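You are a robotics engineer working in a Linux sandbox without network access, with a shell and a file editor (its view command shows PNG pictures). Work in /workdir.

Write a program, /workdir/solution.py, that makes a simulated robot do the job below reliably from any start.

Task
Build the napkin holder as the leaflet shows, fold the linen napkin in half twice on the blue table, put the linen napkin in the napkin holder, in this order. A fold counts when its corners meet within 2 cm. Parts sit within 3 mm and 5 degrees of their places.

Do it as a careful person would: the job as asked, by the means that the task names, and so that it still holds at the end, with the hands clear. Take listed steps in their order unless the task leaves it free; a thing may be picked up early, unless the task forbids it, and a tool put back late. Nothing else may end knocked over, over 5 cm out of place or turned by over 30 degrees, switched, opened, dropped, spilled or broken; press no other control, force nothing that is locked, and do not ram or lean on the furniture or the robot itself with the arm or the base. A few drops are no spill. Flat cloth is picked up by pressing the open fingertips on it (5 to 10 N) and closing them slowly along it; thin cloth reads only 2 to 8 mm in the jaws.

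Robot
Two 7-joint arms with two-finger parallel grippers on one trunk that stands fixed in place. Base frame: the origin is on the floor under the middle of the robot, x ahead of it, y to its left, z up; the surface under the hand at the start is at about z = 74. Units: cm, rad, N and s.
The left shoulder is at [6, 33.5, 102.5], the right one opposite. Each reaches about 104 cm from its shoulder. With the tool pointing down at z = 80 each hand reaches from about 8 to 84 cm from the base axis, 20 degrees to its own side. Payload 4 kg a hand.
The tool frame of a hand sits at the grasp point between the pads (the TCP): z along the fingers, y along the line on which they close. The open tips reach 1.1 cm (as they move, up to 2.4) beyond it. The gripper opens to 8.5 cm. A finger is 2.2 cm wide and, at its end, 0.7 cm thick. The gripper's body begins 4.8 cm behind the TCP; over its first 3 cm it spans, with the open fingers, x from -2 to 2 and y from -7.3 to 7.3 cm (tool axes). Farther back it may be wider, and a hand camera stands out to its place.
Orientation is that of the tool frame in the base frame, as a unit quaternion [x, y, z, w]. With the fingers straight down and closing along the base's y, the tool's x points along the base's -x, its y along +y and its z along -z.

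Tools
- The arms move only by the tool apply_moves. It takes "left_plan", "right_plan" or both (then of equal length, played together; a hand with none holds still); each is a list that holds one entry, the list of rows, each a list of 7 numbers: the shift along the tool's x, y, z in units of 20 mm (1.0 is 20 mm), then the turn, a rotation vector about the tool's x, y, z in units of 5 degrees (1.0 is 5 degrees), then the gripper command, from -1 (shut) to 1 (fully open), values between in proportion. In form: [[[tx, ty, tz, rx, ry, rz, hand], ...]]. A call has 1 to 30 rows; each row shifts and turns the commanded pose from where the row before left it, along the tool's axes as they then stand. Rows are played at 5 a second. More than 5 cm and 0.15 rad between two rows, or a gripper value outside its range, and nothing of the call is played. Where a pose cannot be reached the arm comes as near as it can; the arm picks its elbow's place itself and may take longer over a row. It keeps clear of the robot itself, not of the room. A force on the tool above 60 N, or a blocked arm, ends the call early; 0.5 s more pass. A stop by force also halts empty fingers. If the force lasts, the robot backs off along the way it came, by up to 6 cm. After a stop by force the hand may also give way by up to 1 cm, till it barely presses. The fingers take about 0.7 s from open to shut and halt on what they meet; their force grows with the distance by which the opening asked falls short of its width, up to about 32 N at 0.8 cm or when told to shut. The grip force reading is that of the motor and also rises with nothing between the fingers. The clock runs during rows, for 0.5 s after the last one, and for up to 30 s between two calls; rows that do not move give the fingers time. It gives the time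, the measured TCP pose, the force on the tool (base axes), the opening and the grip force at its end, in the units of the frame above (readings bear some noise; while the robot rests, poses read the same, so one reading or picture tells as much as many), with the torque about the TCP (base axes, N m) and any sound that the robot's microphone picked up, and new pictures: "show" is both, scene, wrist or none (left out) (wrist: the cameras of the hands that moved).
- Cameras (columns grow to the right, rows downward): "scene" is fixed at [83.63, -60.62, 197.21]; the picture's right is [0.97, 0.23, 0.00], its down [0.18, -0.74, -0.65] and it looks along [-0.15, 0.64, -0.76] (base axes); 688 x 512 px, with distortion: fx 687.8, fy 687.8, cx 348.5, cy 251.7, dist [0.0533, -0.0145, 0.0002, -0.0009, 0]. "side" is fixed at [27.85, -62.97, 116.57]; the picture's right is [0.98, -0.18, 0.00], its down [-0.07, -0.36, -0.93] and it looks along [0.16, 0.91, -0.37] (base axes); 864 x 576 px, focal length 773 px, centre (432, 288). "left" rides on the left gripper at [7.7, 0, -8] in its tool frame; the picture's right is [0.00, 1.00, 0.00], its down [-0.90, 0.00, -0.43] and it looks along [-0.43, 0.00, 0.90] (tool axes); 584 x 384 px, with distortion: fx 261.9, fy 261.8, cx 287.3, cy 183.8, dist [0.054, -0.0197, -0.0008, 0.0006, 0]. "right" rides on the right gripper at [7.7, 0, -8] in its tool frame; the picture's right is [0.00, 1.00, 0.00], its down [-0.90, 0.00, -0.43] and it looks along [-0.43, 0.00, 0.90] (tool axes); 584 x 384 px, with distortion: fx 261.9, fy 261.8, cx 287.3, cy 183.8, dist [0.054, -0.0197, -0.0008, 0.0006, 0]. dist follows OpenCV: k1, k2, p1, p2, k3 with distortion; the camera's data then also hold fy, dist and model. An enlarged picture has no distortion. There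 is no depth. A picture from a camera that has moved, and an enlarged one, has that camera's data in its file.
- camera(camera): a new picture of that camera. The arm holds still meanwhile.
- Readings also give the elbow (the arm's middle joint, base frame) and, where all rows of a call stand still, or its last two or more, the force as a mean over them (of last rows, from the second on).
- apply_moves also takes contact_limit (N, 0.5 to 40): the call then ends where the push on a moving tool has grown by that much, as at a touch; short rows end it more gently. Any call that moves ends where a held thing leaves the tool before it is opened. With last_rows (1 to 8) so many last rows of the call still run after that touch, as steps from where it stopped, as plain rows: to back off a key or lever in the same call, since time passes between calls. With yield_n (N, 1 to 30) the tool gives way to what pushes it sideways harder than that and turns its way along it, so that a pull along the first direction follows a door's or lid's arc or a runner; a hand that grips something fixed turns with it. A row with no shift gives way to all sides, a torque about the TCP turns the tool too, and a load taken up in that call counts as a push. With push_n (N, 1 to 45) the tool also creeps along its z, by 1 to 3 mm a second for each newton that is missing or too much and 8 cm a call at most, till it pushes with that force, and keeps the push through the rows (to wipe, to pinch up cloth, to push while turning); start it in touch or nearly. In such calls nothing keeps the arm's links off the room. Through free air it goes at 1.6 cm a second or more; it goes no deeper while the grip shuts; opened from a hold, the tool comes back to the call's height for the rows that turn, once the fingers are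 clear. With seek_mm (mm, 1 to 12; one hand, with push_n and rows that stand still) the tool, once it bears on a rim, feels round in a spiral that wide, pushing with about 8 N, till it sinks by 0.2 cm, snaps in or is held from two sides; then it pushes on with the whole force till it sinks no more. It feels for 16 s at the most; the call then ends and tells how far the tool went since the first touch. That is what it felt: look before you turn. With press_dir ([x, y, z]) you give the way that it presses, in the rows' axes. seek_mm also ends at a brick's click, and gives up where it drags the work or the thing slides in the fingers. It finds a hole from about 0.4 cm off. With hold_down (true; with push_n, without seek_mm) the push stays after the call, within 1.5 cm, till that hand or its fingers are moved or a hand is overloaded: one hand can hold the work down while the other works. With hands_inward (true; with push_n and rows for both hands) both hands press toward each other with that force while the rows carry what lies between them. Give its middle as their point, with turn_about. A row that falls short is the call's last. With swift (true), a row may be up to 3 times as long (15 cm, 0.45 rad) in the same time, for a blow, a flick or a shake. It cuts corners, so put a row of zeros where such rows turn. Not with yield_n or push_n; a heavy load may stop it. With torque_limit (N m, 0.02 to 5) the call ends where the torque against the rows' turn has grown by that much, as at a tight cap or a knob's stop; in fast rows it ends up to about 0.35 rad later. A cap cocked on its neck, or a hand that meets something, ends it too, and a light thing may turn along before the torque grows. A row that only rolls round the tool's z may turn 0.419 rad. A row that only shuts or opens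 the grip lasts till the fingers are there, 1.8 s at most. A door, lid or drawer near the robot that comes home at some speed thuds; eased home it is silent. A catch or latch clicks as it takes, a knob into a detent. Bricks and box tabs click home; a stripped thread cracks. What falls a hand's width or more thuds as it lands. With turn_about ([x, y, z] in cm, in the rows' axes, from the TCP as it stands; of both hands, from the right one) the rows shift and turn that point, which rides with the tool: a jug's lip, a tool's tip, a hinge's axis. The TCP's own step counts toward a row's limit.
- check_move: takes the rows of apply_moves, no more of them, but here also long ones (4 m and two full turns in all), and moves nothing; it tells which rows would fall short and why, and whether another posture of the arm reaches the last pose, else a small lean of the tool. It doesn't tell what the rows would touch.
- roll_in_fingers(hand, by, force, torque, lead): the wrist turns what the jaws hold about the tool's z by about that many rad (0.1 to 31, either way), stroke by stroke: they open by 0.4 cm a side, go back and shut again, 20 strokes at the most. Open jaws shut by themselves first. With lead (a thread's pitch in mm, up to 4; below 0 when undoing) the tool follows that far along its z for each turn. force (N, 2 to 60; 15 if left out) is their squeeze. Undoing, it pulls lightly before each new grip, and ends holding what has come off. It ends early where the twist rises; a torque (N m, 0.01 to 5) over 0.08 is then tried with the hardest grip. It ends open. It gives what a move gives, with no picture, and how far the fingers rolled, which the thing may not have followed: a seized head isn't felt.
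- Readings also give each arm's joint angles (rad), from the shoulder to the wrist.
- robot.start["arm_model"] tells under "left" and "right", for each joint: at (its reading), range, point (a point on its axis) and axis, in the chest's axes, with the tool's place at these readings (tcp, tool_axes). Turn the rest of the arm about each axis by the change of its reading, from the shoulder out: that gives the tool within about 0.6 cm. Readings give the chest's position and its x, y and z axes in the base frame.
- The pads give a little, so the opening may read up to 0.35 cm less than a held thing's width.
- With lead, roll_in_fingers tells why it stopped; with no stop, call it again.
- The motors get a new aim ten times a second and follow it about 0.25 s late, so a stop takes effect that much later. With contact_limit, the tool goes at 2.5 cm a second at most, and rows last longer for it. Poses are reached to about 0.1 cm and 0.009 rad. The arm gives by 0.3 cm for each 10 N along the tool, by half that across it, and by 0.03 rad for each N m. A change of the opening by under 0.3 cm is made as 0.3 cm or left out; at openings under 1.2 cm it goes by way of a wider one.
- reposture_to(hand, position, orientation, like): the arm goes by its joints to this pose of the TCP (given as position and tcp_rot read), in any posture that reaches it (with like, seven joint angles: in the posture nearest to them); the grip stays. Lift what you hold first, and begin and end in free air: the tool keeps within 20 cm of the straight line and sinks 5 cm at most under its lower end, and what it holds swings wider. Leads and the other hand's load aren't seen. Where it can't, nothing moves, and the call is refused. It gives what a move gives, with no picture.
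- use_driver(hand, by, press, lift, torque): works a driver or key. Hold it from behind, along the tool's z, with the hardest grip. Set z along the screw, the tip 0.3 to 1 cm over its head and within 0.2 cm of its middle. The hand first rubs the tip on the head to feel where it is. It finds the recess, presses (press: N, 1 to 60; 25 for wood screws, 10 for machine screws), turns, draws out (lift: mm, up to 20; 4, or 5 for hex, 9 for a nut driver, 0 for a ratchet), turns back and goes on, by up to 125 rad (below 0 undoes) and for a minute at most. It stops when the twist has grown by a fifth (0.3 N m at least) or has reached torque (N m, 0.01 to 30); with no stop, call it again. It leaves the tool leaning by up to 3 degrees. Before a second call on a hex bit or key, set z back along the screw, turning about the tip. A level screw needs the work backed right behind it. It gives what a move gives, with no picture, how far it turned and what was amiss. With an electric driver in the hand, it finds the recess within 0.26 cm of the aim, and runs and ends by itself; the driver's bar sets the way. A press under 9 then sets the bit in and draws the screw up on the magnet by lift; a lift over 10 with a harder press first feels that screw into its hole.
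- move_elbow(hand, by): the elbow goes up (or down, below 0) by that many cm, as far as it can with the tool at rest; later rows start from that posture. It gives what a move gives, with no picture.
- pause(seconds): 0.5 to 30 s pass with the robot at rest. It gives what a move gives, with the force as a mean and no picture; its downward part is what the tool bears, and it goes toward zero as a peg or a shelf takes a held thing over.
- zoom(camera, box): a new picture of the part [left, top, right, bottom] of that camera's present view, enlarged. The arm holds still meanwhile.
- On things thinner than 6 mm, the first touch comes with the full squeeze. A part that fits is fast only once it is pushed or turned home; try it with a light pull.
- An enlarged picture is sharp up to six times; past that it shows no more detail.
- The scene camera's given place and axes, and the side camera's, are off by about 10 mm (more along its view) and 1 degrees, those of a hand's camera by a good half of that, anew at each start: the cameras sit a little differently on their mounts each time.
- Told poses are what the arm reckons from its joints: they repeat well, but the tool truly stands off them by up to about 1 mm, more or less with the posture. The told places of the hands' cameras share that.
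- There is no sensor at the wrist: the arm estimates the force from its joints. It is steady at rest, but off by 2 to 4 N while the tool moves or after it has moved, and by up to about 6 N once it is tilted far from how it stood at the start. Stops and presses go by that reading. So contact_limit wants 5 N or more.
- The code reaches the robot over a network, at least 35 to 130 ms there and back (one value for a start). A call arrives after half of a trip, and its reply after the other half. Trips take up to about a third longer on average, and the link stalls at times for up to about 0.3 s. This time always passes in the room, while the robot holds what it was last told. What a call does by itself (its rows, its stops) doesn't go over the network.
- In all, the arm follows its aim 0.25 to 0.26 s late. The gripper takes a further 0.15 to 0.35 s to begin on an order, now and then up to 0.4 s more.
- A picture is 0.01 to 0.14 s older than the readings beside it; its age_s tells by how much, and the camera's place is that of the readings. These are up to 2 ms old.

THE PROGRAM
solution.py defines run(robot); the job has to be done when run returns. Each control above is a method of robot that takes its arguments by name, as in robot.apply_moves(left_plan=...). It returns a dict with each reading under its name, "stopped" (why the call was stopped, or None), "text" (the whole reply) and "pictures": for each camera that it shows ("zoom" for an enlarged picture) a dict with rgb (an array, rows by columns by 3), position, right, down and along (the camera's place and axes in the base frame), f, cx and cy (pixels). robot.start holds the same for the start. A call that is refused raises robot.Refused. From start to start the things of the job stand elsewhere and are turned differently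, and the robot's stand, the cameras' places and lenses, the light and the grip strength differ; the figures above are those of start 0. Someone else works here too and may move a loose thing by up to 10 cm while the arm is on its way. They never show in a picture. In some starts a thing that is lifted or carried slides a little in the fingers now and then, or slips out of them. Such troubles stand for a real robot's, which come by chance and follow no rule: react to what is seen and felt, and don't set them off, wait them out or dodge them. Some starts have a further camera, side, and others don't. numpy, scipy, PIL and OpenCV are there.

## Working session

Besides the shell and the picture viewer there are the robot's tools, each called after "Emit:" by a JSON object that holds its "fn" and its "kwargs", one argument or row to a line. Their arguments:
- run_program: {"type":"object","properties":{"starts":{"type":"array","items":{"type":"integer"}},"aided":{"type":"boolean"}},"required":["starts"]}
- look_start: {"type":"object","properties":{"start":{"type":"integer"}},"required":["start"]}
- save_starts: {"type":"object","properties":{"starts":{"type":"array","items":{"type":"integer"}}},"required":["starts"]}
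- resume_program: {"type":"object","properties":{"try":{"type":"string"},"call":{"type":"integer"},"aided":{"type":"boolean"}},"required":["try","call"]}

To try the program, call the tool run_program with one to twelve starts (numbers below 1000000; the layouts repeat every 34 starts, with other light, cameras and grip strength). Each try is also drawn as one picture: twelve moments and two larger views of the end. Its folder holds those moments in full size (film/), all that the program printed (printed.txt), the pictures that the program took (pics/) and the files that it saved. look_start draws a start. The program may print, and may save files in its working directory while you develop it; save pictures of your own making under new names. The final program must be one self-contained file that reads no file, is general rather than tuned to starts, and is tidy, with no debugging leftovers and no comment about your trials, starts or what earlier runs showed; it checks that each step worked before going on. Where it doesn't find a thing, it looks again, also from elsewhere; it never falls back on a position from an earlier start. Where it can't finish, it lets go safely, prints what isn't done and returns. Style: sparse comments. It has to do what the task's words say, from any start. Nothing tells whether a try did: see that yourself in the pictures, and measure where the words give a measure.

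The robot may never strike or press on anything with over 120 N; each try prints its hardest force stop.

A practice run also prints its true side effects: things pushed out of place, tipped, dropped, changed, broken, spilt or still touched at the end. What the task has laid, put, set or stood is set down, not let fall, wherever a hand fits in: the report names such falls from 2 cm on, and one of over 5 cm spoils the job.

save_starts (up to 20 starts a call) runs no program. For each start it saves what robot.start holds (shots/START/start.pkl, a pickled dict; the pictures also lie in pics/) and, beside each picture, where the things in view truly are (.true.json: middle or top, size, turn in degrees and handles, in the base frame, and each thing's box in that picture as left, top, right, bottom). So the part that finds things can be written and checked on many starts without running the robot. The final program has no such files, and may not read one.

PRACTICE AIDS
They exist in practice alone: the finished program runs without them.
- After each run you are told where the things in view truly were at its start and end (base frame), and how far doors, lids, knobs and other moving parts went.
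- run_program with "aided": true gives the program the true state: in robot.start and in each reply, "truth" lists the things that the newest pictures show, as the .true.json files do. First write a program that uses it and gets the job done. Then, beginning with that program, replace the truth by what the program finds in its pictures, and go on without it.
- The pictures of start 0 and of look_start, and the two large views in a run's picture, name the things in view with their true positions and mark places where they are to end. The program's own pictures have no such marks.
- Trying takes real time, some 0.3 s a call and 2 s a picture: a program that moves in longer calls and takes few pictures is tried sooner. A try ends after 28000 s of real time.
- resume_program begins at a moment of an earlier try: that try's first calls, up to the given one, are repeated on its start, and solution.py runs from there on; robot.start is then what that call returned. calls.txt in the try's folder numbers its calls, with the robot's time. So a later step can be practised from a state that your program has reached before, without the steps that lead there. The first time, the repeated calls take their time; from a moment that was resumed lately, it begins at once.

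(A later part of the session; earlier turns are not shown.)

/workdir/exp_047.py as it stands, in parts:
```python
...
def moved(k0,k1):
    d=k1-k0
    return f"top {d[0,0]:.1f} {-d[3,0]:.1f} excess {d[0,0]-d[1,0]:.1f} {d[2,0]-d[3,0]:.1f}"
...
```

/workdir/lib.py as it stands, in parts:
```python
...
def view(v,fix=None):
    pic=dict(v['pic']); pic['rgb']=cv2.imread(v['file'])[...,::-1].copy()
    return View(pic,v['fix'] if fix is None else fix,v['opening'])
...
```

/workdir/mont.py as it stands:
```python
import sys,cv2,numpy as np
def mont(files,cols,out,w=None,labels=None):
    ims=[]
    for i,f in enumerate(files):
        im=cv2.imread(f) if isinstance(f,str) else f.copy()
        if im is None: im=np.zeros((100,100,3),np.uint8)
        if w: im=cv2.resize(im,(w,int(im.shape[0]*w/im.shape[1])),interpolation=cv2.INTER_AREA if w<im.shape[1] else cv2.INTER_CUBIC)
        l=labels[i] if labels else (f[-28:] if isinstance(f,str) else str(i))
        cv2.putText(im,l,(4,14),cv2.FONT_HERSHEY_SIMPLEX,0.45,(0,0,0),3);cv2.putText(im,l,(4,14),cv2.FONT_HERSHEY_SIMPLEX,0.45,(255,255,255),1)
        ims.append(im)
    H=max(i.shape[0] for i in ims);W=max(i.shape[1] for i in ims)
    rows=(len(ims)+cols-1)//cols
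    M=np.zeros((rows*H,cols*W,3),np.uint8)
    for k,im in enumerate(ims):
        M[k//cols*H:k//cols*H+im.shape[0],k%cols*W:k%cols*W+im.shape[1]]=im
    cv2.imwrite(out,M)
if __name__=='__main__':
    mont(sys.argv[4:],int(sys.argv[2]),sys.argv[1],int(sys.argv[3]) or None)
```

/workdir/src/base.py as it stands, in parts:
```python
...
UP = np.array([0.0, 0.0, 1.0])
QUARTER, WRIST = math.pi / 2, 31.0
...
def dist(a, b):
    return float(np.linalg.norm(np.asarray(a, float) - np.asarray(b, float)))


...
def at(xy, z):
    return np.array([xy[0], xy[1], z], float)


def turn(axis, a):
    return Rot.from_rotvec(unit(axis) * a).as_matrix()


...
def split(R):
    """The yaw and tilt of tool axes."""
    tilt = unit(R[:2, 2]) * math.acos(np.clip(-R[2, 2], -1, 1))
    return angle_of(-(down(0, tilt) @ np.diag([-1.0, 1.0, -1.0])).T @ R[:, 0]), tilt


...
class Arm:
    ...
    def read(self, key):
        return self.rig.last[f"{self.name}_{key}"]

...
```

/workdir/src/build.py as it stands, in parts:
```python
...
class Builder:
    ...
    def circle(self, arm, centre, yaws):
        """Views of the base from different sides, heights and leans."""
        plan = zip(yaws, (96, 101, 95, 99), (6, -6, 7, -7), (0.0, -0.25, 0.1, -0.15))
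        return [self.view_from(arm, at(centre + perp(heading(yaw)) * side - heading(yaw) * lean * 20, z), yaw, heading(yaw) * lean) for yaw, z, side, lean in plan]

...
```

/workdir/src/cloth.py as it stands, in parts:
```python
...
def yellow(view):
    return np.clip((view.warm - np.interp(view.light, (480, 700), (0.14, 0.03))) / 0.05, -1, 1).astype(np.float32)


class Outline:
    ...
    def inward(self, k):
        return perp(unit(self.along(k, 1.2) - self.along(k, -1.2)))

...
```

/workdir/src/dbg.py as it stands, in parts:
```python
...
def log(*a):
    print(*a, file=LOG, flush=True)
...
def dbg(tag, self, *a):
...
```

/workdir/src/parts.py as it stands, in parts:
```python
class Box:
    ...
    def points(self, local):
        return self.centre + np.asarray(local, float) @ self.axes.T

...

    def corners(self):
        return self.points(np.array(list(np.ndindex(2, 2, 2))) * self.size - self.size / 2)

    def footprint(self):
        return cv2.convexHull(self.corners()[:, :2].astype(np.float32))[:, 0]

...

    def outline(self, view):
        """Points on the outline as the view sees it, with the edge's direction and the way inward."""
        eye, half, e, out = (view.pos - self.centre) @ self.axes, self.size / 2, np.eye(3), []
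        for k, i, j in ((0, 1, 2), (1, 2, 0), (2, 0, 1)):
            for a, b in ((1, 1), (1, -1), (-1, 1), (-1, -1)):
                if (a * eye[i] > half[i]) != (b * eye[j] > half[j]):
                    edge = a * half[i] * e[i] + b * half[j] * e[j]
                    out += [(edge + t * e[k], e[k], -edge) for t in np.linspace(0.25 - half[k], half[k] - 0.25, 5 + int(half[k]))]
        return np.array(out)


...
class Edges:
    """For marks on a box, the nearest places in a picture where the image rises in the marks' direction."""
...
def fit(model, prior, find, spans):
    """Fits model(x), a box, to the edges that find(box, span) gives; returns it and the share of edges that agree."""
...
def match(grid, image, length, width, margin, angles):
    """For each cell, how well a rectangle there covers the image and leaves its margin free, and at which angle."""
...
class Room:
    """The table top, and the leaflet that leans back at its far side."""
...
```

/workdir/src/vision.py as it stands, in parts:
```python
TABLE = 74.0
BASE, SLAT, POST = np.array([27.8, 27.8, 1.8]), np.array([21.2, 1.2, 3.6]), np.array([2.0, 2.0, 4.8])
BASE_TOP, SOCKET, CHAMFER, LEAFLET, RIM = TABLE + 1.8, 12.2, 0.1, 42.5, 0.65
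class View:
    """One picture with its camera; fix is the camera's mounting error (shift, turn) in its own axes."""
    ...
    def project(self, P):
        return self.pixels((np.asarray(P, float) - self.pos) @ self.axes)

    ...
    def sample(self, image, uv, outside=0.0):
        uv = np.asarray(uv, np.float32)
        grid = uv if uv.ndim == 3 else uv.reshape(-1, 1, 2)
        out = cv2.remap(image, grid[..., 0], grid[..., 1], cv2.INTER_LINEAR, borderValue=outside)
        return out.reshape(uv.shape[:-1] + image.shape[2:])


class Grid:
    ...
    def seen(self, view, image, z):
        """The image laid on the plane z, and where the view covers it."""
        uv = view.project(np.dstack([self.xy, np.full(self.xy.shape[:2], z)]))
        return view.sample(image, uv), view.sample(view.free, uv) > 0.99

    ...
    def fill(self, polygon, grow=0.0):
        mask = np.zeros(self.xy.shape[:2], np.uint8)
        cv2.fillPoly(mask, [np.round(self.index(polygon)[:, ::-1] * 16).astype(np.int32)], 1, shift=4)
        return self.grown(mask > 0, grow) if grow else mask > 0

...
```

View /workdir/v/m.png

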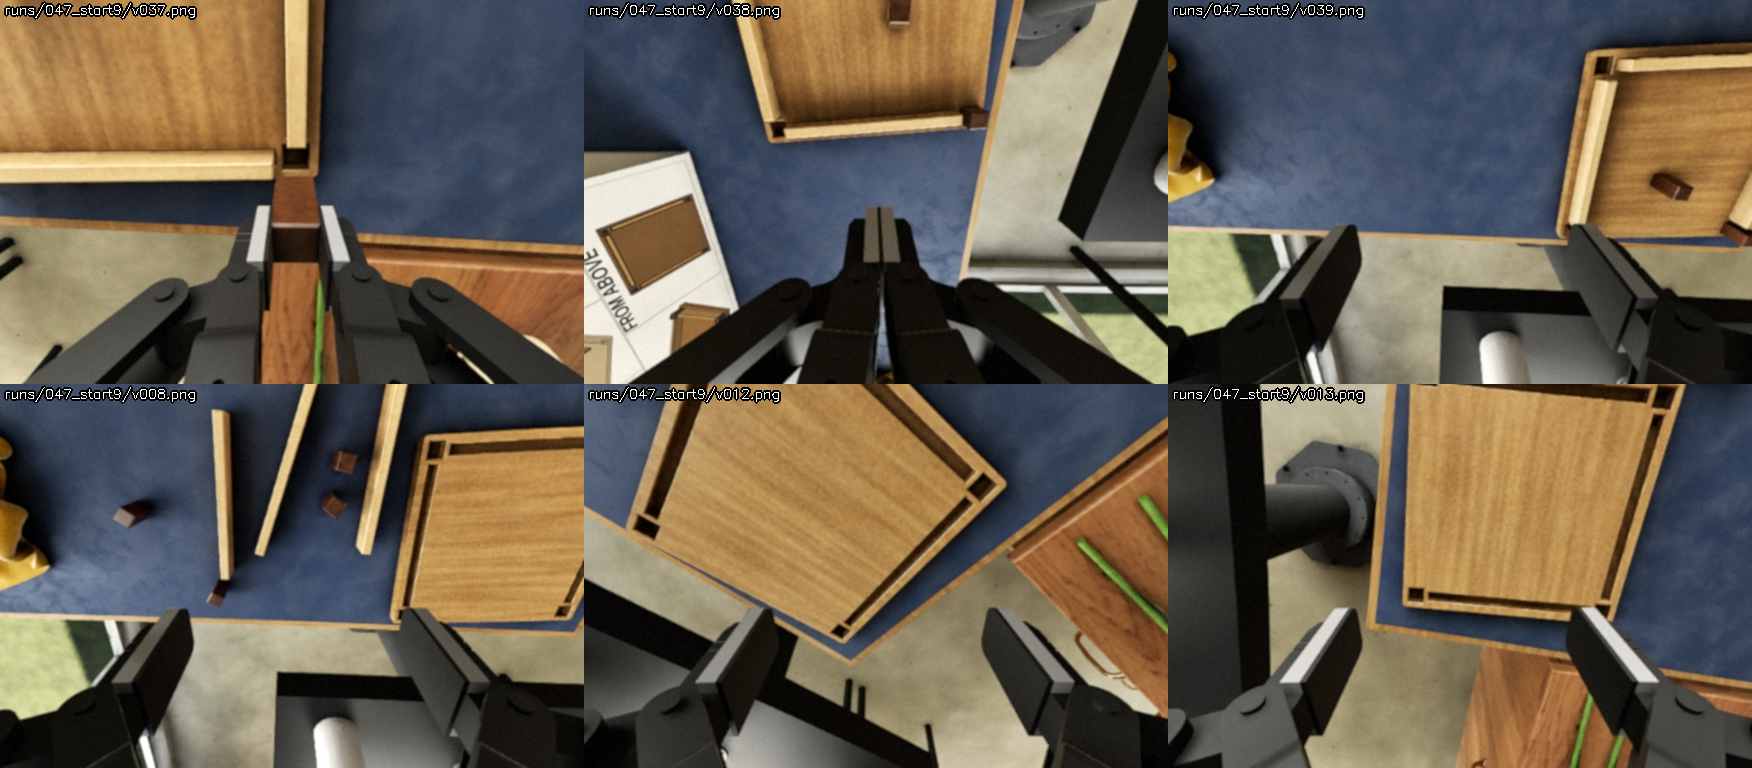

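```bash
cd /workdir; cat > src/stray.py <<'EOF'


def spot_stray(grid, views, size, floors, known):
    """A part in any attitude on one of these (height, area) floors; slats are paler than their ground, posts darker."""
    images, found = [], []
    for v in views:
        level = v.rgb[..., 1:].mean(2).astype(np.uint8)
        image = np.log((level + 8.0) / (cv2.medianBlur(level, 81) + 8.0)) / (0.25 if size is SLAT else -0.6)
        images.append(np.clip(image, -1, 1).astype(np.float32))
        for box in known:
            cv2.fillConvexPoly(images[-1], cv2.convexHull(v.project(box.corners()).astype(np.int32)), 0)

    def edges(box, span):
        return [Edges(v, box, box.outline(v, True), v.colour, span, 0.7, known) for v in views]
    for floor, allowed in floors:
        for axes in (np.eye(3), turn((1, 0, 0) if size is SLAT else (0, 1, 0), QUARTER)):
            extent = np.abs(axes) @ size
            layers = [grid.seen(v, image, floor + extent[2]) for v, image in zip(views, images)]
            top = sum(m * ok for m, ok in layers) / np.maximum(sum(ok for _, ok in layers), 2).astype(np.float32)
            score, angle = match(grid, top, extent[0], extent[1], 0.8, np.arange(0, math.pi, 0.1 if extent[0] < 10 else 0.04))
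            score[~allowed] = 0
            for _ in range(3):
                k = np.unravel_index(np.argmax(score), score.shape)
                if score[k] < 0.25:
                    break
                rough = Box(size, at(grid.xy[k], floor + extent[2] / 2), turn(UP, angle[k]) @ axes)
                box, share = fit(rough.moved, np.array([1, 1, 0.7, 0.2, 0.2, 0.3]), edges, (6, 4, 3, 2, 2))
                found.append((share, score[k], box, rough))
                score[grid.fill(rough.footprint(), 1.5)] = 0
    return sorted(found, key=lambda f: -f[0])
EOF
python3 - <<'EOF'
import re
s=open('/workdir/src/parts.py').read()
s=s.replace('''    def corners(self):
        return self.points(np.array''','''    def moved(self, x):
        return Box(self.size, self.centre + x[:3], Rot.from_rotvec(x[3:]).as_matrix() @ self.axes)

    def corners(self):
        return self.points(np.array''')
s=s.replace('''    def outline(self, view):
        """Points on the outline as the view sees it, with the edge's direction and the way inward."""''','''    def outline(self, view, inner=False):
        """Points on the outline, or on all edges, as the view sees them, with the edge's direction and the way inward."""''')
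s=s.replace('''                if (a * eye[i] > half[i]) != (b * eye[j] > half[j]):
''','''                if 0 < int(a * eye[i] > half[i]) + int(b * eye[j] > half[j]) < 2 + inner:
''')
open('/workdir/src/parts.py','w').write(s)
EOF
cat > t13.py <<'EOF'
import pickle,re,sys,glob
exec(''.join(open(f'src/{n}.py').read() for n in ('base','vision','parts','stray')))
np.set_printoptions(precision=2, suppress=True, linewidth=200)
def load(d,V,ids,fix):
    out=[]
    for i in ids:
        v=V[i]; pic=dict(v['pic']); pic['rgb']=np.ascontiguousarray(cv2.imread(f'runs/{d}/v{i:03d}.png')[...,::-1]); out.append(View(pic,fix[v['arm']],v['opening']))
    return out
def draw(view,boxes):
    im=view.rgb[...,::-1].copy()
    for b,c in boxes:
        for u in view.project(b.points(b.outline(view,True)[:,0])): cv2.circle(im,(int(round(u[0])),int(round(u[1]))),1,c,-1)
    return im
if __name__=='__main__':
  for d,v,size in (('047_start9',21,POST),('040_start7',23,SLAT),('046_start13',26,SLAT),('015_start31',20,SLAT),('047_start61',29,POST),('047_start8',9,POST)):
    V=pickle.load(open(f'runs/{d}/views.pkl','rb')); fix={w['arm']:w['fix'] for w in V}
    if d=='047_start9': v=42
    views=load(d,V,range(v-4,v+1),fix); T={}
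    for w in V[v-4:v+1]:
        for t in w['truth'] or []:
            if 'centre' in t and 'size' in t: T[tuple(t['centre'])]=t
    known=[];stray=[]
    for t in T.values():
        sz={'side slat':SLAT,'corner post':POST,'napkin holder':BASE}.get(t['name'])
        if sz is None: continue
        b=Box(sz,t['centre'],turn(UP,math.radians(t['yaw'])))
        if sz is BASE: base=b
        elif t['tilt']>1 or t['foot_top_z'][0]>75.5 or d=='047_start8' and sz is POST and dist(t['centre'][:2],(39.3,68.2))<1: stray.append(t)
        else: known.append(b)
    room=Room(load(d,V,range(14),fix)); grid=room.grid; t0=time.time()
    F=spot_stray(grid,views,size,[(TABLE,room.top&~grid.fill(base.footprint(),-1)),(BASE_TOP,grid.fill(base.footprint(),1))],known)
    print(d,round(time.time()-t0,1),[(t['centre'],t['yaw'],t['tilt']) for t in stray])
    for sh,sc,b,r in F[:5]: print(f'   {sh:.2f} {sc:.2f}',b.centre,b.axes[2],'from',r.centre,r.axes[2])
EOF
python3 t13.py
```

```text
047_start9 1.9 [([47.8, 15.2, 78.2], -91.0, 0)]
   0.87 0.83 [47.6  14.83 77.65] [-0.1   0.05  0.99] from [47.9 15.5 78.2] [0. 0. 1.]
   0.57 0.76 [48.09 81.88 74.81] [-0.89 -0.1  -0.44] from [47.6 82.1 75. ] [-1.  0.  0.]
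   0.56 0.39 [36.16 19.22 77.61] [0.05 0.1  0.99] from [36.2 19.4 78.2] [0. 0. 1.]
   0.54 0.58 [47.84 81.   76.36] [0.11 0.08 0.99] from [47.9 80.3 76.4] [0. 0. 1.]
   0.44 0.82 [55.09 79.97 76.25] [-0.12  0.    0.99] from [55.4 80.  76.4] [0. 0. 1.]
040_start7 3.2 [([56.8, 9.3, 77.6], -15.0, 0)]
   0.99 0.51 [56.58  9.07 77.35] [-0.03 -0.02  1.  ] from [56.6  9.8 77.6] [0. 0. 1.]
   0.79 0.73 [55.54  7.83 75.99] [-0.13  0.72 -0.69] from [56.3  8.9 76.4] [0. 1. 0.]
   0.63 0.75 [74.7  59.84 75.34] [-0.22 -0.73  0.65] from [73.4 60.5 75.8] [0. 0. 1.]
   0.62 0.50 [66.3   2.88 73.37] [ 0.19  0.74 -0.64] from [66.8  4.1 74.6] [0. 1. 0.]
   0.57 0.54 [55.81 11.13 77.27] [0.07 0.57 0.82] from [56.6 12.2 77.6] [0. 0. 1.]
046_start13 3.1 [([61.9, 16.9, 77.6], -86.0, 0), ([66.1, 19.0, 77.1], 94.0, 2)]
   0.96 1.08 [61.73 16.91 77.65] [-0.   -0.03  1.  ] from [61.4 17.9 77.6] [0. 0. 1.]
   0.84 1.26 [65.94 18.99 77.17] [-0.04 -0.01  1.  ] from [65.6 19.1 77.6] [0. 0. 1.]
   0.62 0.95 [67.26 16.94 75.5 ] [-0.04 -0.02  1.  ] from [67.1 17.  75.8] [0. 0. 1.]
   0.53 0.71 [82.31 55.89 74.8 ] [0.   0.59 0.81] from [80.3 56.  74.6] [0. 1. 0.]
   0.51 0.49 [53.18  8.47 77.38] [ 0.05  0.98 -0.21] from [54.2  8.  76.4] [0. 1. 0.]
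015_start31 3.1 [([48.0, 4.6, 75.5], 2.0, 127)]
   0.85 0.53 [47.91  5.65 75.31] [-0.02  1.   -0.06] from [47.9  6.8 76.4] [0. 1. 0.]
   0.81 0.59 [46.95  3.45 73.38] [-0.12  0.99 -0.01] from [46.7  4.7 74.6] [0. 1. 0.]
   0.73 0.65 [47.42  3.67 73.28] [-0.14 -0.34  0.93] from [47.9  6.8 75.8] [0. 0. 1.]
   0.72 0.65 [47.53  8.63 77.84] [-0.13 -0.4   0.91] from [47.9  9.2 77.6] [0. 0. 1.]
   0.57 0.44 [46.2  33.64 76.16] [-0.01 -0.22  0.98] from [46.4 34.4 77.6] [0. 0. 1.]
047_start61 1.9 [([34.3, 53.1, 75.0], -41.0, 90)]
   0.72 0.79 [29.9  83.13 74.82] [-0.97  0.1   0.22] from [30.2 81.8 75. ] [-1.  0.  0.]
   0.55 0.82 [43.06 80.22 76.6 ] [0.03 0.04 1.  ] from [42.8 80.3 76.4] [0. 0. 1.]
   0.53 0.77 [35.07  0.82 76.84] [-0.75 -0.58  0.33] from [34.7  1.1 76.8] [-1.  0.  0.]
   0.51 0.79 [49.08 84.07 75.86] [-0.96 -0.05 -0.27] from [49.1 83.9 75. ] [-1.  0.  0.]
   0.48 0.50 [41.48 26.08 75.26] [-0.98 -0.08 -0.2 ] from [41.  26.  76.8] [-1.  0.  0.]
047_start8 1.9 [([39.3, 68.2, 76.4], -81.0, 0)]
   0.65 0.91 [50.74 80.52 77.14] [0.12 0.12 0.98] from [51.2 80.3 76.4] [0. 0. 1.]
   0.62 0.88 [46.43 70.21 75.69] [-0.75  0.58  0.31] from [46.4 69.5 75. ] [-1.  0.  0.]
   0.61 0.88 [49.14 76.52 76.24] [0.06 0.01 1.  ] from [49.1 76.4 76.4] [0. 0. 1.]
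   0.60 0.55 [42.8   6.76 77.16] [-0.94  0.35  0.01] from [42.2  6.5 76.8] [-1.  0.  0.]
   0.56 0.68 [42.11  1.83 75.39] [-0.99  0.09  0.07] from [42.2  3.2 76.8] [-1.  0.  0.]
```

```bash
cd /workdir; python3 mont.py v/m.png 3 0 runs/047_start61/v02{6,7,8}.png runs/047_start8/v00{6,7,8}.png
```

```text
(no output)
```

View /workdir/v/m.png

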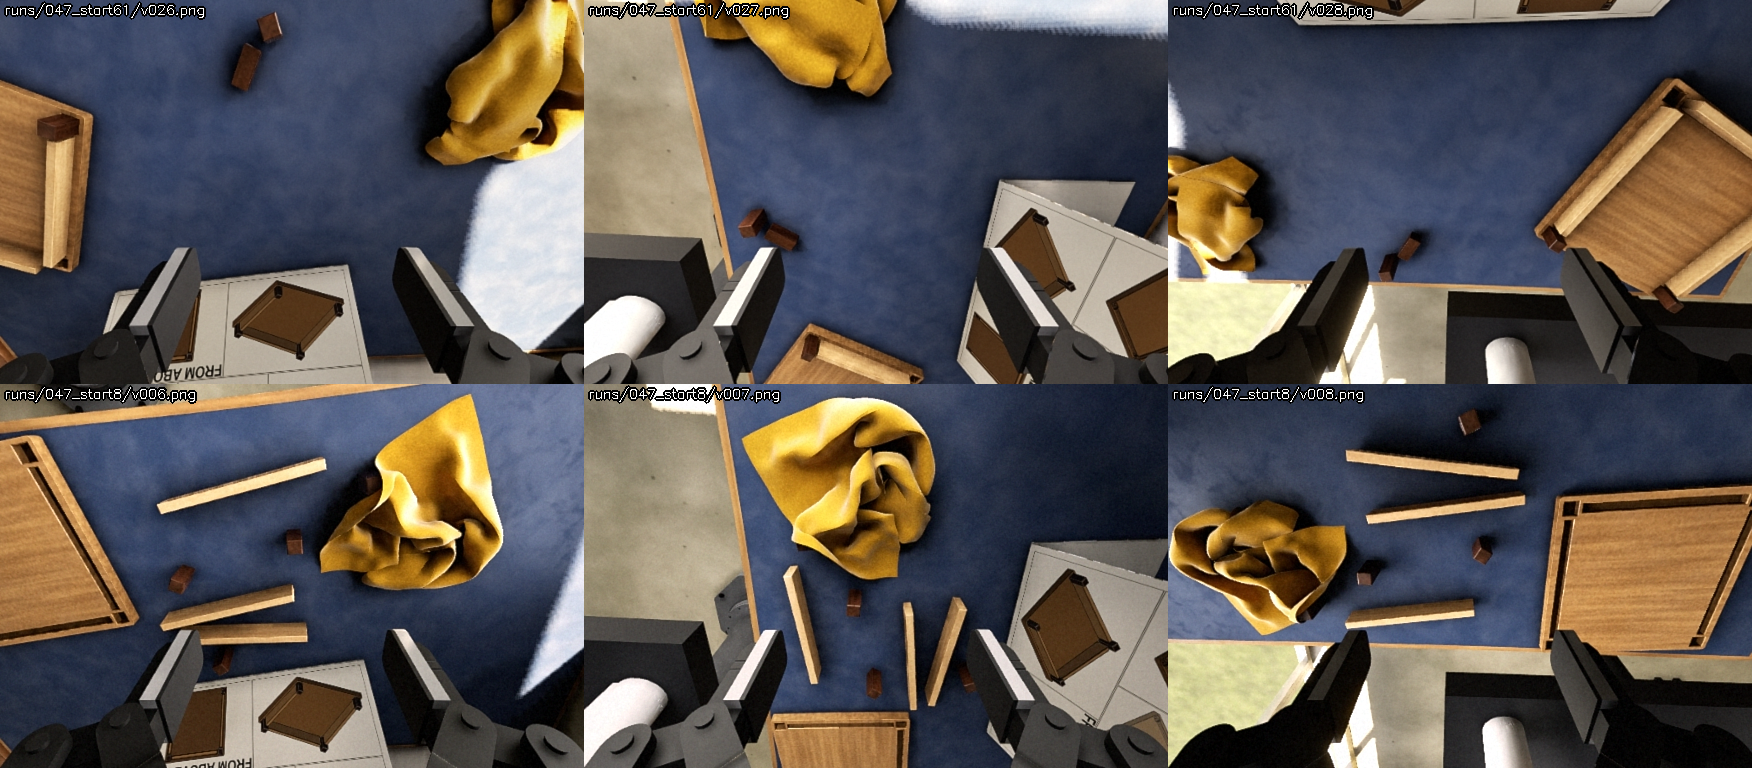

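```bash
cd /workdir; cat > t14.py <<'EOF'
import cv2,numpy as np,sys
from mont import mont
ims=[]
for f in ['047_start61/v026','047_start8/v006','047_start8/v008','047_start8/v005','047_start9/v039','047_start19/v007']:
    im=cv2.imread(f'runs/{f}.png'); x=cv2.GaussianBlur(im.astype(np.float32),(0,0),1.0); b,g,r=cv2.split(x)
    red=(r-2*g+b)/(r+g+b+20)
    red=np.where(r>b,red,-1)
    ims.append(cv2.applyColorMap((np.clip((red+0.1)/0.4,0,1)*255).astype(np.uint8),cv2.COLORMAP_JET))
mont(ims,3,'v/m.png',labels=list('abcdef'))
EOF
python3 t14.py
```

```text
(no output)
```

View /workdir/v/m.png

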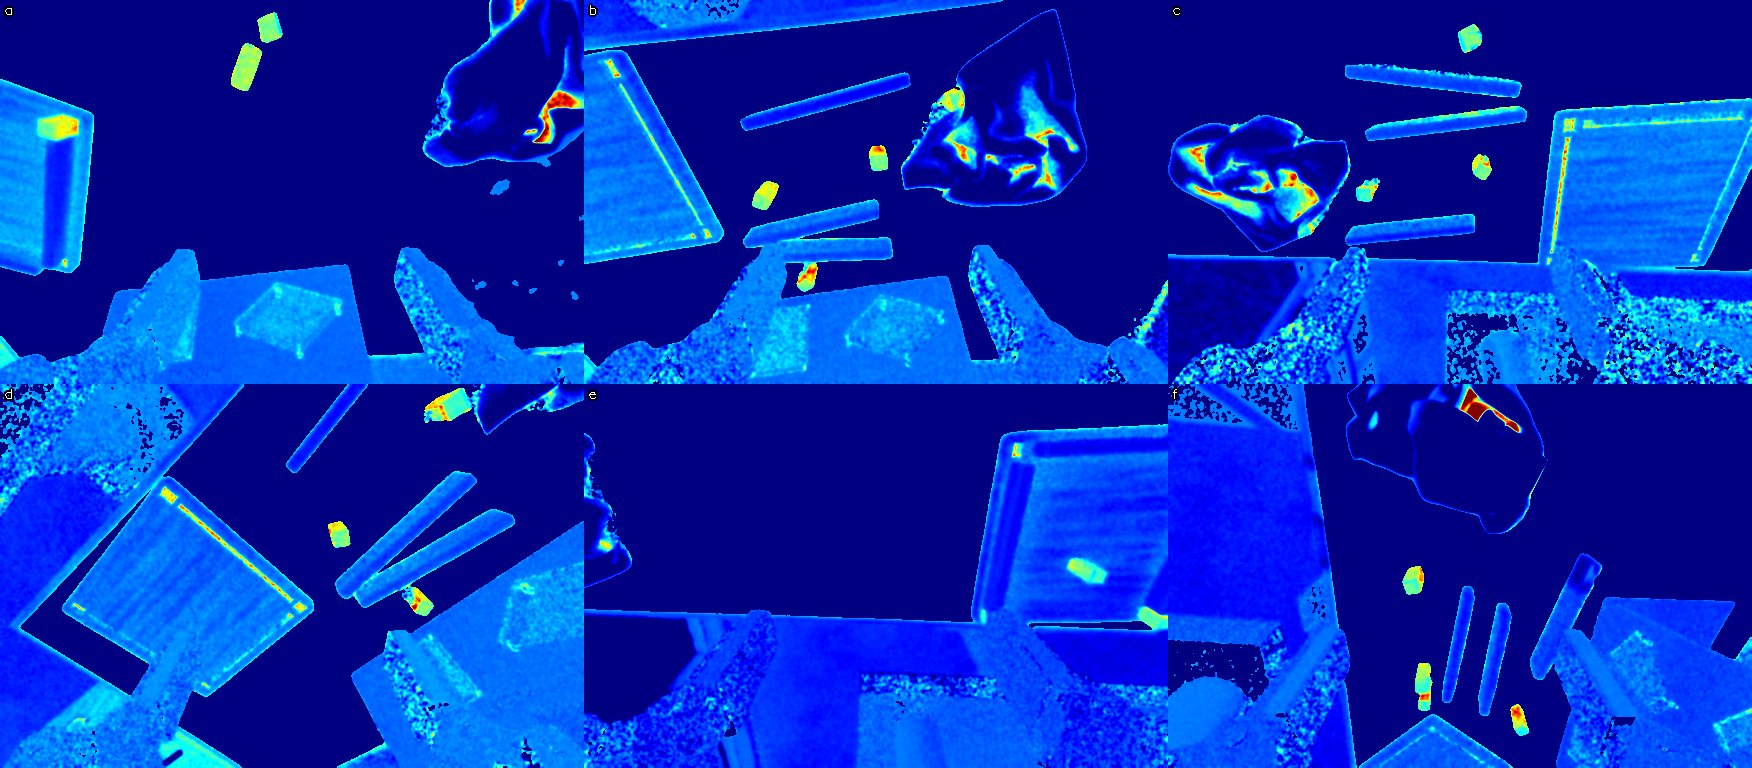

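```bash
cd /workdir; cat > t14.py <<'EOF'
exec(open('t13.py').read().split("if __name__")[0])
for d in sorted(glob.glob('runs/04[067]_start*')):
    d=d[5:]
    try: V=pickle.load(open(f'runs/{d}/views.pkl','rb'))
    except Exception: continue
    fix={w['arm']:w['fix'] for w in V}; ids=[i for i in range(14) if V[i]['arm']=='left']; views=load(d,V,ids,fix); P=[];B=[];N=[]
    for v,i in zip(views,ids):
        x=v.colour**2
        for t in V[i]['truth'] or []:
            if 'centre' not in t: continue
            c=np.array(t['centre'])
            if t['name']=='corner post': pts=c+np.array([(a,b,2.4) for a in(-.4,0,.4) for b in (-.4,0,.4)]);L=P
            elif t['name']=='napkin holder': pts=c+np.array([(a,b,.9) for a in range(-7,8,2) for b in range(-7,8,2)]);L=B
            elif t['name']=='linen napkin': pts=c+np.array([(a,b,0) for a in np.arange(-5,5,.3) for b in np.arange(-5,5,.3)]);L=N
            else: continue
            uv=v.project(pts); ok=v.sample(v.free,uv)>0.99; L+=list(v.sample(x,uv)[ok])
    def f(A):
        A=np.array(A); r,g,b=A.T; return (r-2*g+b)/(r+g+b+20),b/(r+5),(r-b)/(r+b+12),r+g+b
    p,b,n=f(P),f(B),f(N); m=n[0]>0.05
    print(d[-11:],'post red',np.percentile(p[0],[10,50]),'b/r',np.percentile(p[1],[10,50,90]),'L',np.percentile(p[3],[50]).round(),'base red',np.percentile(b[0],[50,98]),'fold b/r',np.percentile(n[1][m],[50,90]) if m.any() else '')
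EOF
python3 t14.py
```

```text
040_start0 post red [0.02 0.09] b/r [0.28 0.33 0.81] L [157.] base red [-0.    0.01] fold b/r [0.05 0.16]
040_start13 post red [0.   0.05] b/r [0.48 0.61 1.02] L [193.] base red [-0.04 -0.03] fold b/r [0.02 0.05]
040_start15 post red [0.02 0.08] b/r [0.41 0.48 0.97] L [184.] base red [-0.01  0.  ] fold b/r [0.08 1.57]
040_start16 post red [0.05 0.08] b/r [0.3  0.39 0.66] L [143.] base red [-0.01  0.01] fold b/r [0.04 0.13]
040_start19 post red [0.   0.07] b/r [0.25 0.33 0.88] L [124.] base red [-0.01 -0.  ] fold b/r [0.03 0.11]
040_start20 post red [0.01 0.07] b/r [0.36 0.44 0.99] L [191.] base red [-0.02 -0.01] fold b/r [0.04 0.12]
040_start23 post red [0.   0.05] b/r [0.39 0.49 0.93] L [291.] base red [-0.06 -0.05] fold b/r [0.03 0.07]
040_start25 post red [0.04 0.09] b/r [0.37 0.45 0.97] L [168.] base red [-0.    0.01] fold b/r [0.05 0.23]
040_start3 post red [0.03 0.05] b/r [0.39 0.52 0.78] L [197.] base red [-0.04 -0.03] fold b/r [0.04 0.08]
040_start33 post red [0.02 0.1 ] b/r [0.29 0.38 0.92] L [157.] base red [0.   0.02] fold b/r [0.03 0.1 ]
040_start61 post red [0.01 0.09] b/r [0.29 0.38 0.89] L [170.] base red [0.   0.01] fold b/r [0.03 0.1 ]
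040_start7 post red [0.   0.07] b/r [0.43 0.5  1.  ] L [220.] base red [-0.03 -0.02] fold b/r [0.08 1.79]
046_start0 post red [0.02 0.09] b/r [0.28 0.33 0.8 ] L [158.] base red [-0.    0.01] fold b/r [0.05 0.16]
046_start13 post red [0.   0.05] b/r [0.48 0.62 1.02] L [196.] base red [-0.04 -0.03] fold b/r [0.02 0.07]
046_start15 post red [0.02 0.08] b/r [0.41 0.48 0.97] L [195.] base red [-0.01  0.  ] fold b/r [0.08 1.62]
046_start16 post red [0.05 0.08] b/r [0.3  0.4  0.67] L [140.] base red [-0.01  0.01] fold b/r [0.04 0.11]
046_start19 post red [0.01 0.07] b/r [0.25 0.32 0.88] L [123.] base red [-0.01 -0.  ] fold b/r [0.03 0.13]
046_start20 post red [0.01 0.07] b/r [0.36 0.43 1.  ] L [187.] base red [-0.02 -0.01] fold b/r [0.05 0.13]
046_start23 post red [0.   0.05] b/r [0.39 0.5  0.93] L [283.] base red [-0.06 -0.04] fold b/r [0.03 0.07]
046_start25 post red [0.04 0.09] b/r [0.37 0.47 0.97] L [173.] base red [-0.    0.01] fold b/r [0.05 0.28]
046_start28 post red [0.01 0.07] b/r [0.4  0.56 0.98] L [221.] base red [-0.03 -0.02] fold b/r [0.08 1.74]
046_start3 post red [0.03 0.05] b/r [0.39 0.53 0.79] L [200.] base red [-0.04 -0.03] fold b/r [0.03 0.11]
046_start33 post red [0.02 0.1 ] b/r [0.29 0.38 0.92] L [159.] base red [0.   0.01] fold b/r [0.03 0.11]
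046_start61 post red [0.02 0.09] b/r [0.29 0.38 0.88] L [169.] base red [0.   0.01] fold b/r [0.03 0.09]
047_start0 post red [0.02 0.09] b/r [0.29 0.33 0.8 ] L [159.] base red [-0.    0.01] fold b/r [0.04 0.13]
047_start15 post red [0.02 0.08] b/r [0.41 0.47 0.97] L [180.] base red [-0.01  0.  ] fold b/r [0.08 1.56]
047_start16 post red [0.05 0.08] b/r [0.31 0.4  0.67] L [142.] base red [-0.01  0.01] fold b/r [0.04 0.11]
047_start19 post red [0.   0.07] b/r [0.25 0.33 0.88] L [125.] base red [-0.01 -0.  ] fold b/r [0.03 0.11]
047_start20 post red [0.01 0.07] b/r [0.35 0.44 1.  ] L [188.] base red [-0.02 -0.01] fold b/r [0.05 0.12]
047_start23 post red [0.   0.05] b/r [0.39 0.5  0.93] L [295.] base red [-0.06 -0.05] fold b/r [0.04 0.1 ]
047_start25 post red [0.04 0.1 ] b/r [0.38 0.47 0.97] L [168.] base red [-0.    0.01] fold b/r [0.04 0.23]
047_start28 post red [0.01 0.08] b/r [0.4  0.56 0.99] L [217.] base red [-0.03 -0.02] fold b/r [0.08 1.71]
047_start3 post red [0.03 0.05] b/r [0.39 0.52 0.8 ] L [201.] base red [-0.04 -0.03] fold b/r [0.04 0.08]
047_start61 post red [0.02 0.09] b/r [0.29 0.37 0.88] L [173.] base red [0.   0.01] fold b/r [0.03 0.1 ]
047_start8 post red [0.02 0.08] b/r [0.23 0.33 0.79] L [146.] base red [-0.    0.01] fold b/r [0.03 0.1 ]
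047_start9 post red [0.01 0.06] b/r [0.32 0.43 0.81] L [188.] base red [-0.04 -0.03] fold b/r 
```

```bash
cd /workdir; ls -d runs/*_start8 runs/*_start42 2>/dev/null | tr '\n' ' '; grep -h ' parts ' runs/016_start8/log.txt runs/039_start8/log.txt | cut -c1-220 | head -3; grep -h -c press runs/016_start8/log.txt runs/039_start8/log.txt; grep -h 'part 0' runs/016_start8/log.txt | cut -c1-100; python3 - <<'EOF'
import cv2
from mont import mont
ims=[]
for v,(x,y) in ((6,(370,100)),(8,(135,228)),(7,(215,150)),(5,(500,20))):
    im=cv2.imread(f'runs/047_start8/v{v:03d}.png'); y=max(y,45); c=im[y-45:y+45,x-60:x+60]
    ims.append(cv2.resize((255*(c/255.)**0.6).astype('uint8'),None,fx=3.5,fy=3.5,interpolation=cv2.INTER_CUBIC))
mont(ims,4,'v/m.png')
EOF
```

```text
runs/013_start8 runs/016_start8 runs/039_start8 runs/047_start8 runs/053_start8 [38s c28 v13] parts 21.2[38.09 52.15 75.8 ] 21.2[56.14 46.76 75.8 ] 21.2[61.57 48.16 75.8 ] 2.0[50.2  41.23 76.4 ] 2.0[66.27 44.01 76.4 ] 2.0[45.97 58.15 76.4 ]
[202s c136 v29] parts 2.0[51.44 34.85 76.4 ]
[242s c163 v36] parts 
0
6
```

View /workdir/v/m.png

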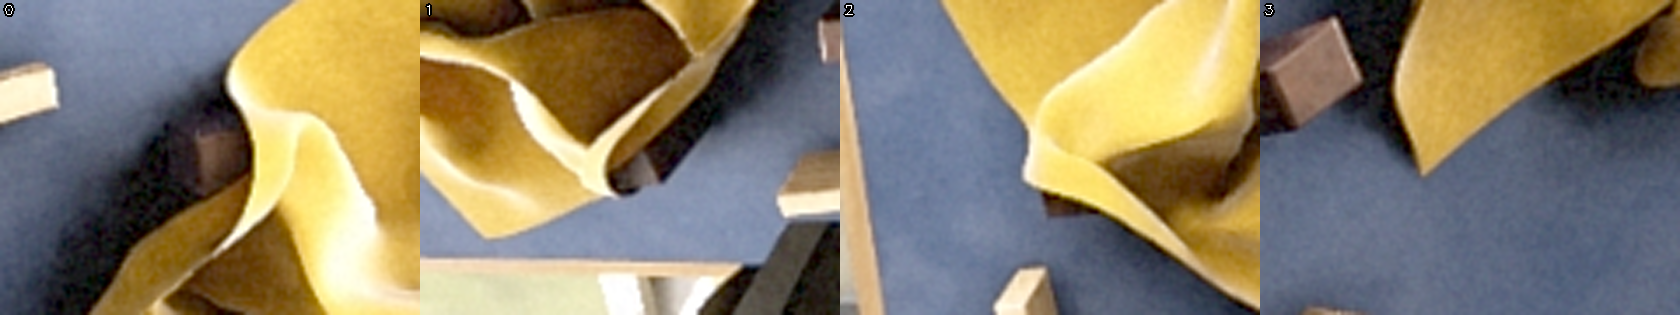

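```bash
cd /workdir; cat > src/stray.py <<'EOF'


def contrast(view, size, wood):
    """From -1 to 1: slats are paler than their ground; posts are darker than the base, and neither blue nor yellow."""
    level = view.rgb[..., 1:].mean(2).astype(np.uint8)
    ground = cv2.medianBlur(level, 81) + 8.0
    if size is SLAT:
        return np.clip(np.log((level + 8.0) / ground) / 0.25, -1, 1).astype(np.float32)
    dark = (0.75 - level / np.maximum(ground, wood)) / 0.1
    return np.clip(np.min([dark, view.thing, (0.64 - view.warm) / 0.08, (view.light - 35) / 20], 0), -0.3, 1).astype(np.float32)


def spot_stray(room, views, size, base, known):
    """A part of this size, other than the known ones, in any attitude on the table or the base; or None."""
    grid, found = room.grid, []
    wood = np.median([v.sample(v.rgb[..., 1:].mean(2), v.project(base.centre)) for v in views if v.sample(v.free, v.project(base.centre))])
    images = [contrast(v, size, wood) for v in views]
    for v, image in zip(views, images):
        for box in known:
            cv2.fillConvexPoly(image, cv2.convexHull(v.project(box.corners()).astype(np.int32)), 0)

    def edges(box, span):
        return [Edges(v, box, box.outline(v, True), v.colour, span, 0.7, known) for v in views]
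    for floor, allowed in ((TABLE, room.top & ~grid.fill(base.footprint(), -1)), (BASE_TOP, grid.fill(base.footprint(), 1))):
        for axes in (np.eye(3), turn((1, 0, 0) if size is SLAT else (0, 1, 0), QUARTER)):
            extent = np.abs(axes) @ size
            layers = [grid.seen(v, image, floor + extent[2]) for v, image in zip(views, images)]
            top = sum(m * ok for m, ok in layers) / np.maximum(sum(ok for _, ok in layers), 2).astype(np.float32)
            score, angle = match(grid, top, extent[0], extent[1], 0.8, np.arange(0, math.pi, 0.1 if extent[0] < 10 else 0.04))
            score[~allowed] = 0
            for _ in range(3):
                k = np.unravel_index(np.argmax(score), score.shape)
                if score[k] < 0.25:
                    break
                rough = Box(size, at(grid.xy[k], floor + extent[2] / 2), turn(UP, angle[k]) @ axes)
                box, share = fit(rough.moved, np.array([1, 1, 0.4, 0.15, 0.15, 0.3]), edges, (6, 4, 3, 2, 2))
                found.append((share + 0.3 * min(score[k], 0.8) - 0.15 * max(0, TABLE - box.corners()[:, 2].min()), box, share, score[k], rough))
                score[grid.fill(rough.footprint(), 1.5)] = 0
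    found.sort(key=lambda f: -f[0])
    dbg('strays', None, found)
    return found[0][1] if found and found[0][0] > 0.8 else None
EOF
python3 - <<'EOF'
s=open('/workdir/t13.py').read()
s=s.replace("F=spot_stray(grid,views,size,[(TABLE,room.top&~grid.fill(base.footprint(),-1)),(BASE_TOP,grid.fill(base.footprint(),1))],known)","spot_stray(room,views,size,base,known)")
s=s.replace("for sh,sc,b,r in F[:5]: print(f'   {sh:.2f} {sc:.2f}'","for t,b,sh,sc,r in F[:4]: print(f'   {t:.2f} {sh:.2f} {sc:.2f}'")
s=s.replace("def load(","F=[]\ndef dbg(tag,s,a): F[:]=a\ndef load(")
open('/workdir/t13.py','w').write(s)
EOF
python3 t13.py
```

```text
047_start9 2.0 [([47.8, 15.2, 78.2], -91.0, 0)]
   1.12 0.88 0.91 [47.57 14.79 77.6 ] [0.07 0.11 0.99] from [47.9 15.2 78.2] [0. 0. 1.]
   0.78 0.68 0.39 [63.04  0.02 76.42] [ 0.01 -0.21  0.98] from [63.5  0.2 76.4] [0. 0. 1.]
   0.67 0.49 0.61 [47.05 14.55 76.96] [-0.98 -0.02 -0.21] from [47.9 14.9 76.8] [-1.  0.  0.]
   0.67 0.48 0.64 [59.88 25.25 75.68] [-0.97 -0.11 -0.21] from [59.  24.8 76.8] [-1.  0.  0.]
040_start7 3.3 [([56.8, 9.3, 77.6], -15.0, 0)]
   1.14 0.99 0.51 [56.61  9.1  77.38] [-0.03 -0.02  1.  ] from [56.6  9.8 77.6] [0. 0. 1.]
   0.86 0.80 0.73 [55.56  8.23 76.41] [-0.17  0.68 -0.71] from [56.3  8.9 76.4] [0. 1. 0.]
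   0.72 0.56 0.54 [55.65 11.05 77.23] [0.05 0.57 0.82] from [56.6 12.2 77.6] [0. 0. 1.]
   0.68 0.55 0.43 [66.74 12.32 75.7 ] [-0.04  0.97 -0.23] from [65.9 12.5 76.4] [0. 1. 0.]
046_start13 3.3 [([61.9, 16.9, 77.6], -86.0, 0), ([66.1, 19.0, 77.1], 94.0, 2)]
   1.20 0.96 1.08 [61.73 16.91 77.65] [-0.   -0.03  1.  ] from [61.4 17.9 77.6] [0. 0. 1.]
   1.08 0.84 1.26 [65.94 18.98 77.17] [-0.04 -0.01  1.  ] from [65.6 19.1 77.6] [0. 0. 1.]
   0.75 0.62 0.95 [67.26 16.94 75.5 ] [-0.04 -0.02  1.  ] from [67.1 17.  75.8] [0. 0. 1.]
   0.72 0.48 0.81 [62.55 16.97 77.11] [-0.01  0.83  0.55] from [62.3 17.  76.4] [0. 1. 0.]
015_start31 3.1 [([48.0, 4.6, 75.5], 2.0, 127)]
   0.94 0.78 0.53 [47.92  6.31 75.91] [-0.03  1.   -0.08] from [47.9  6.8 76.4] [0. 1. 0.]
   0.90 0.70 0.65 [47.53  8.69 77.9 ] [-0.13 -0.4   0.91] from [47.9  9.2 77.6] [0. 0. 1.]
   0.70 0.57 0.44 [46.21 33.64 76.15] [-0.01 -0.22  0.98] from [46.4 34.4 77.6] [0. 0. 1.]
   0.62 0.82 0.59 [46.96  3.5  73.42] [-0.12  0.99 -0.01] from [46.7  4.7 74.6] [0. 1. 0.]
047_start61 1.9 [([34.3, 53.1, 75.0], -41.0, 90)]
   1.20 0.98 1.02 [34.39 53.13 74.94] [-1.    0.05  0.  ] from [34.4 53.  75. ] [-1.  0.  0.]
   0.86 0.62 0.81 [34.95 53.09 76.68] [-0.09  0.18  0.98] from [35.3 53.  76.4] [0. 0. 1.]
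   0.73 0.58 0.50 [36.77  4.89 78.17] [-0.34  0.41  0.84] from [37.1  3.8 78.2] [0. 0. 1.]
   0.66 0.48 0.62 [54.32 19.51 76.71] [-0.97  0.24 -0.04] from [53.9 19.1 76.8] [-1.  0.  0.]
047_start8 2.0 [([39.3, 68.2, 76.4], -81.0, 0)]
   0.80 0.63 0.63 [39.24 68.17 76.26] [-0.01  0.    1.  ] from [39.2 67.7 76.4] [0. 0. 1.]
   0.79 0.65 0.47 [42.78  6.69 77.1 ] [-0.94  0.35 -0.02] from [42.2  6.2 76.8] [-1.  0.  0.]
   0.77 0.77 0.33 [73.82 -9.86 74.98] [-0.57 -0.82 -0.1 ] from [74.  -8.2 75. ] [-1.  0.  0.]
   0.75 0.61 0.45 [38.82  9.82 78.92] [0.14 0.11 0.98] from [38.3  8.9 78.2] [0. 0. 1.]
```

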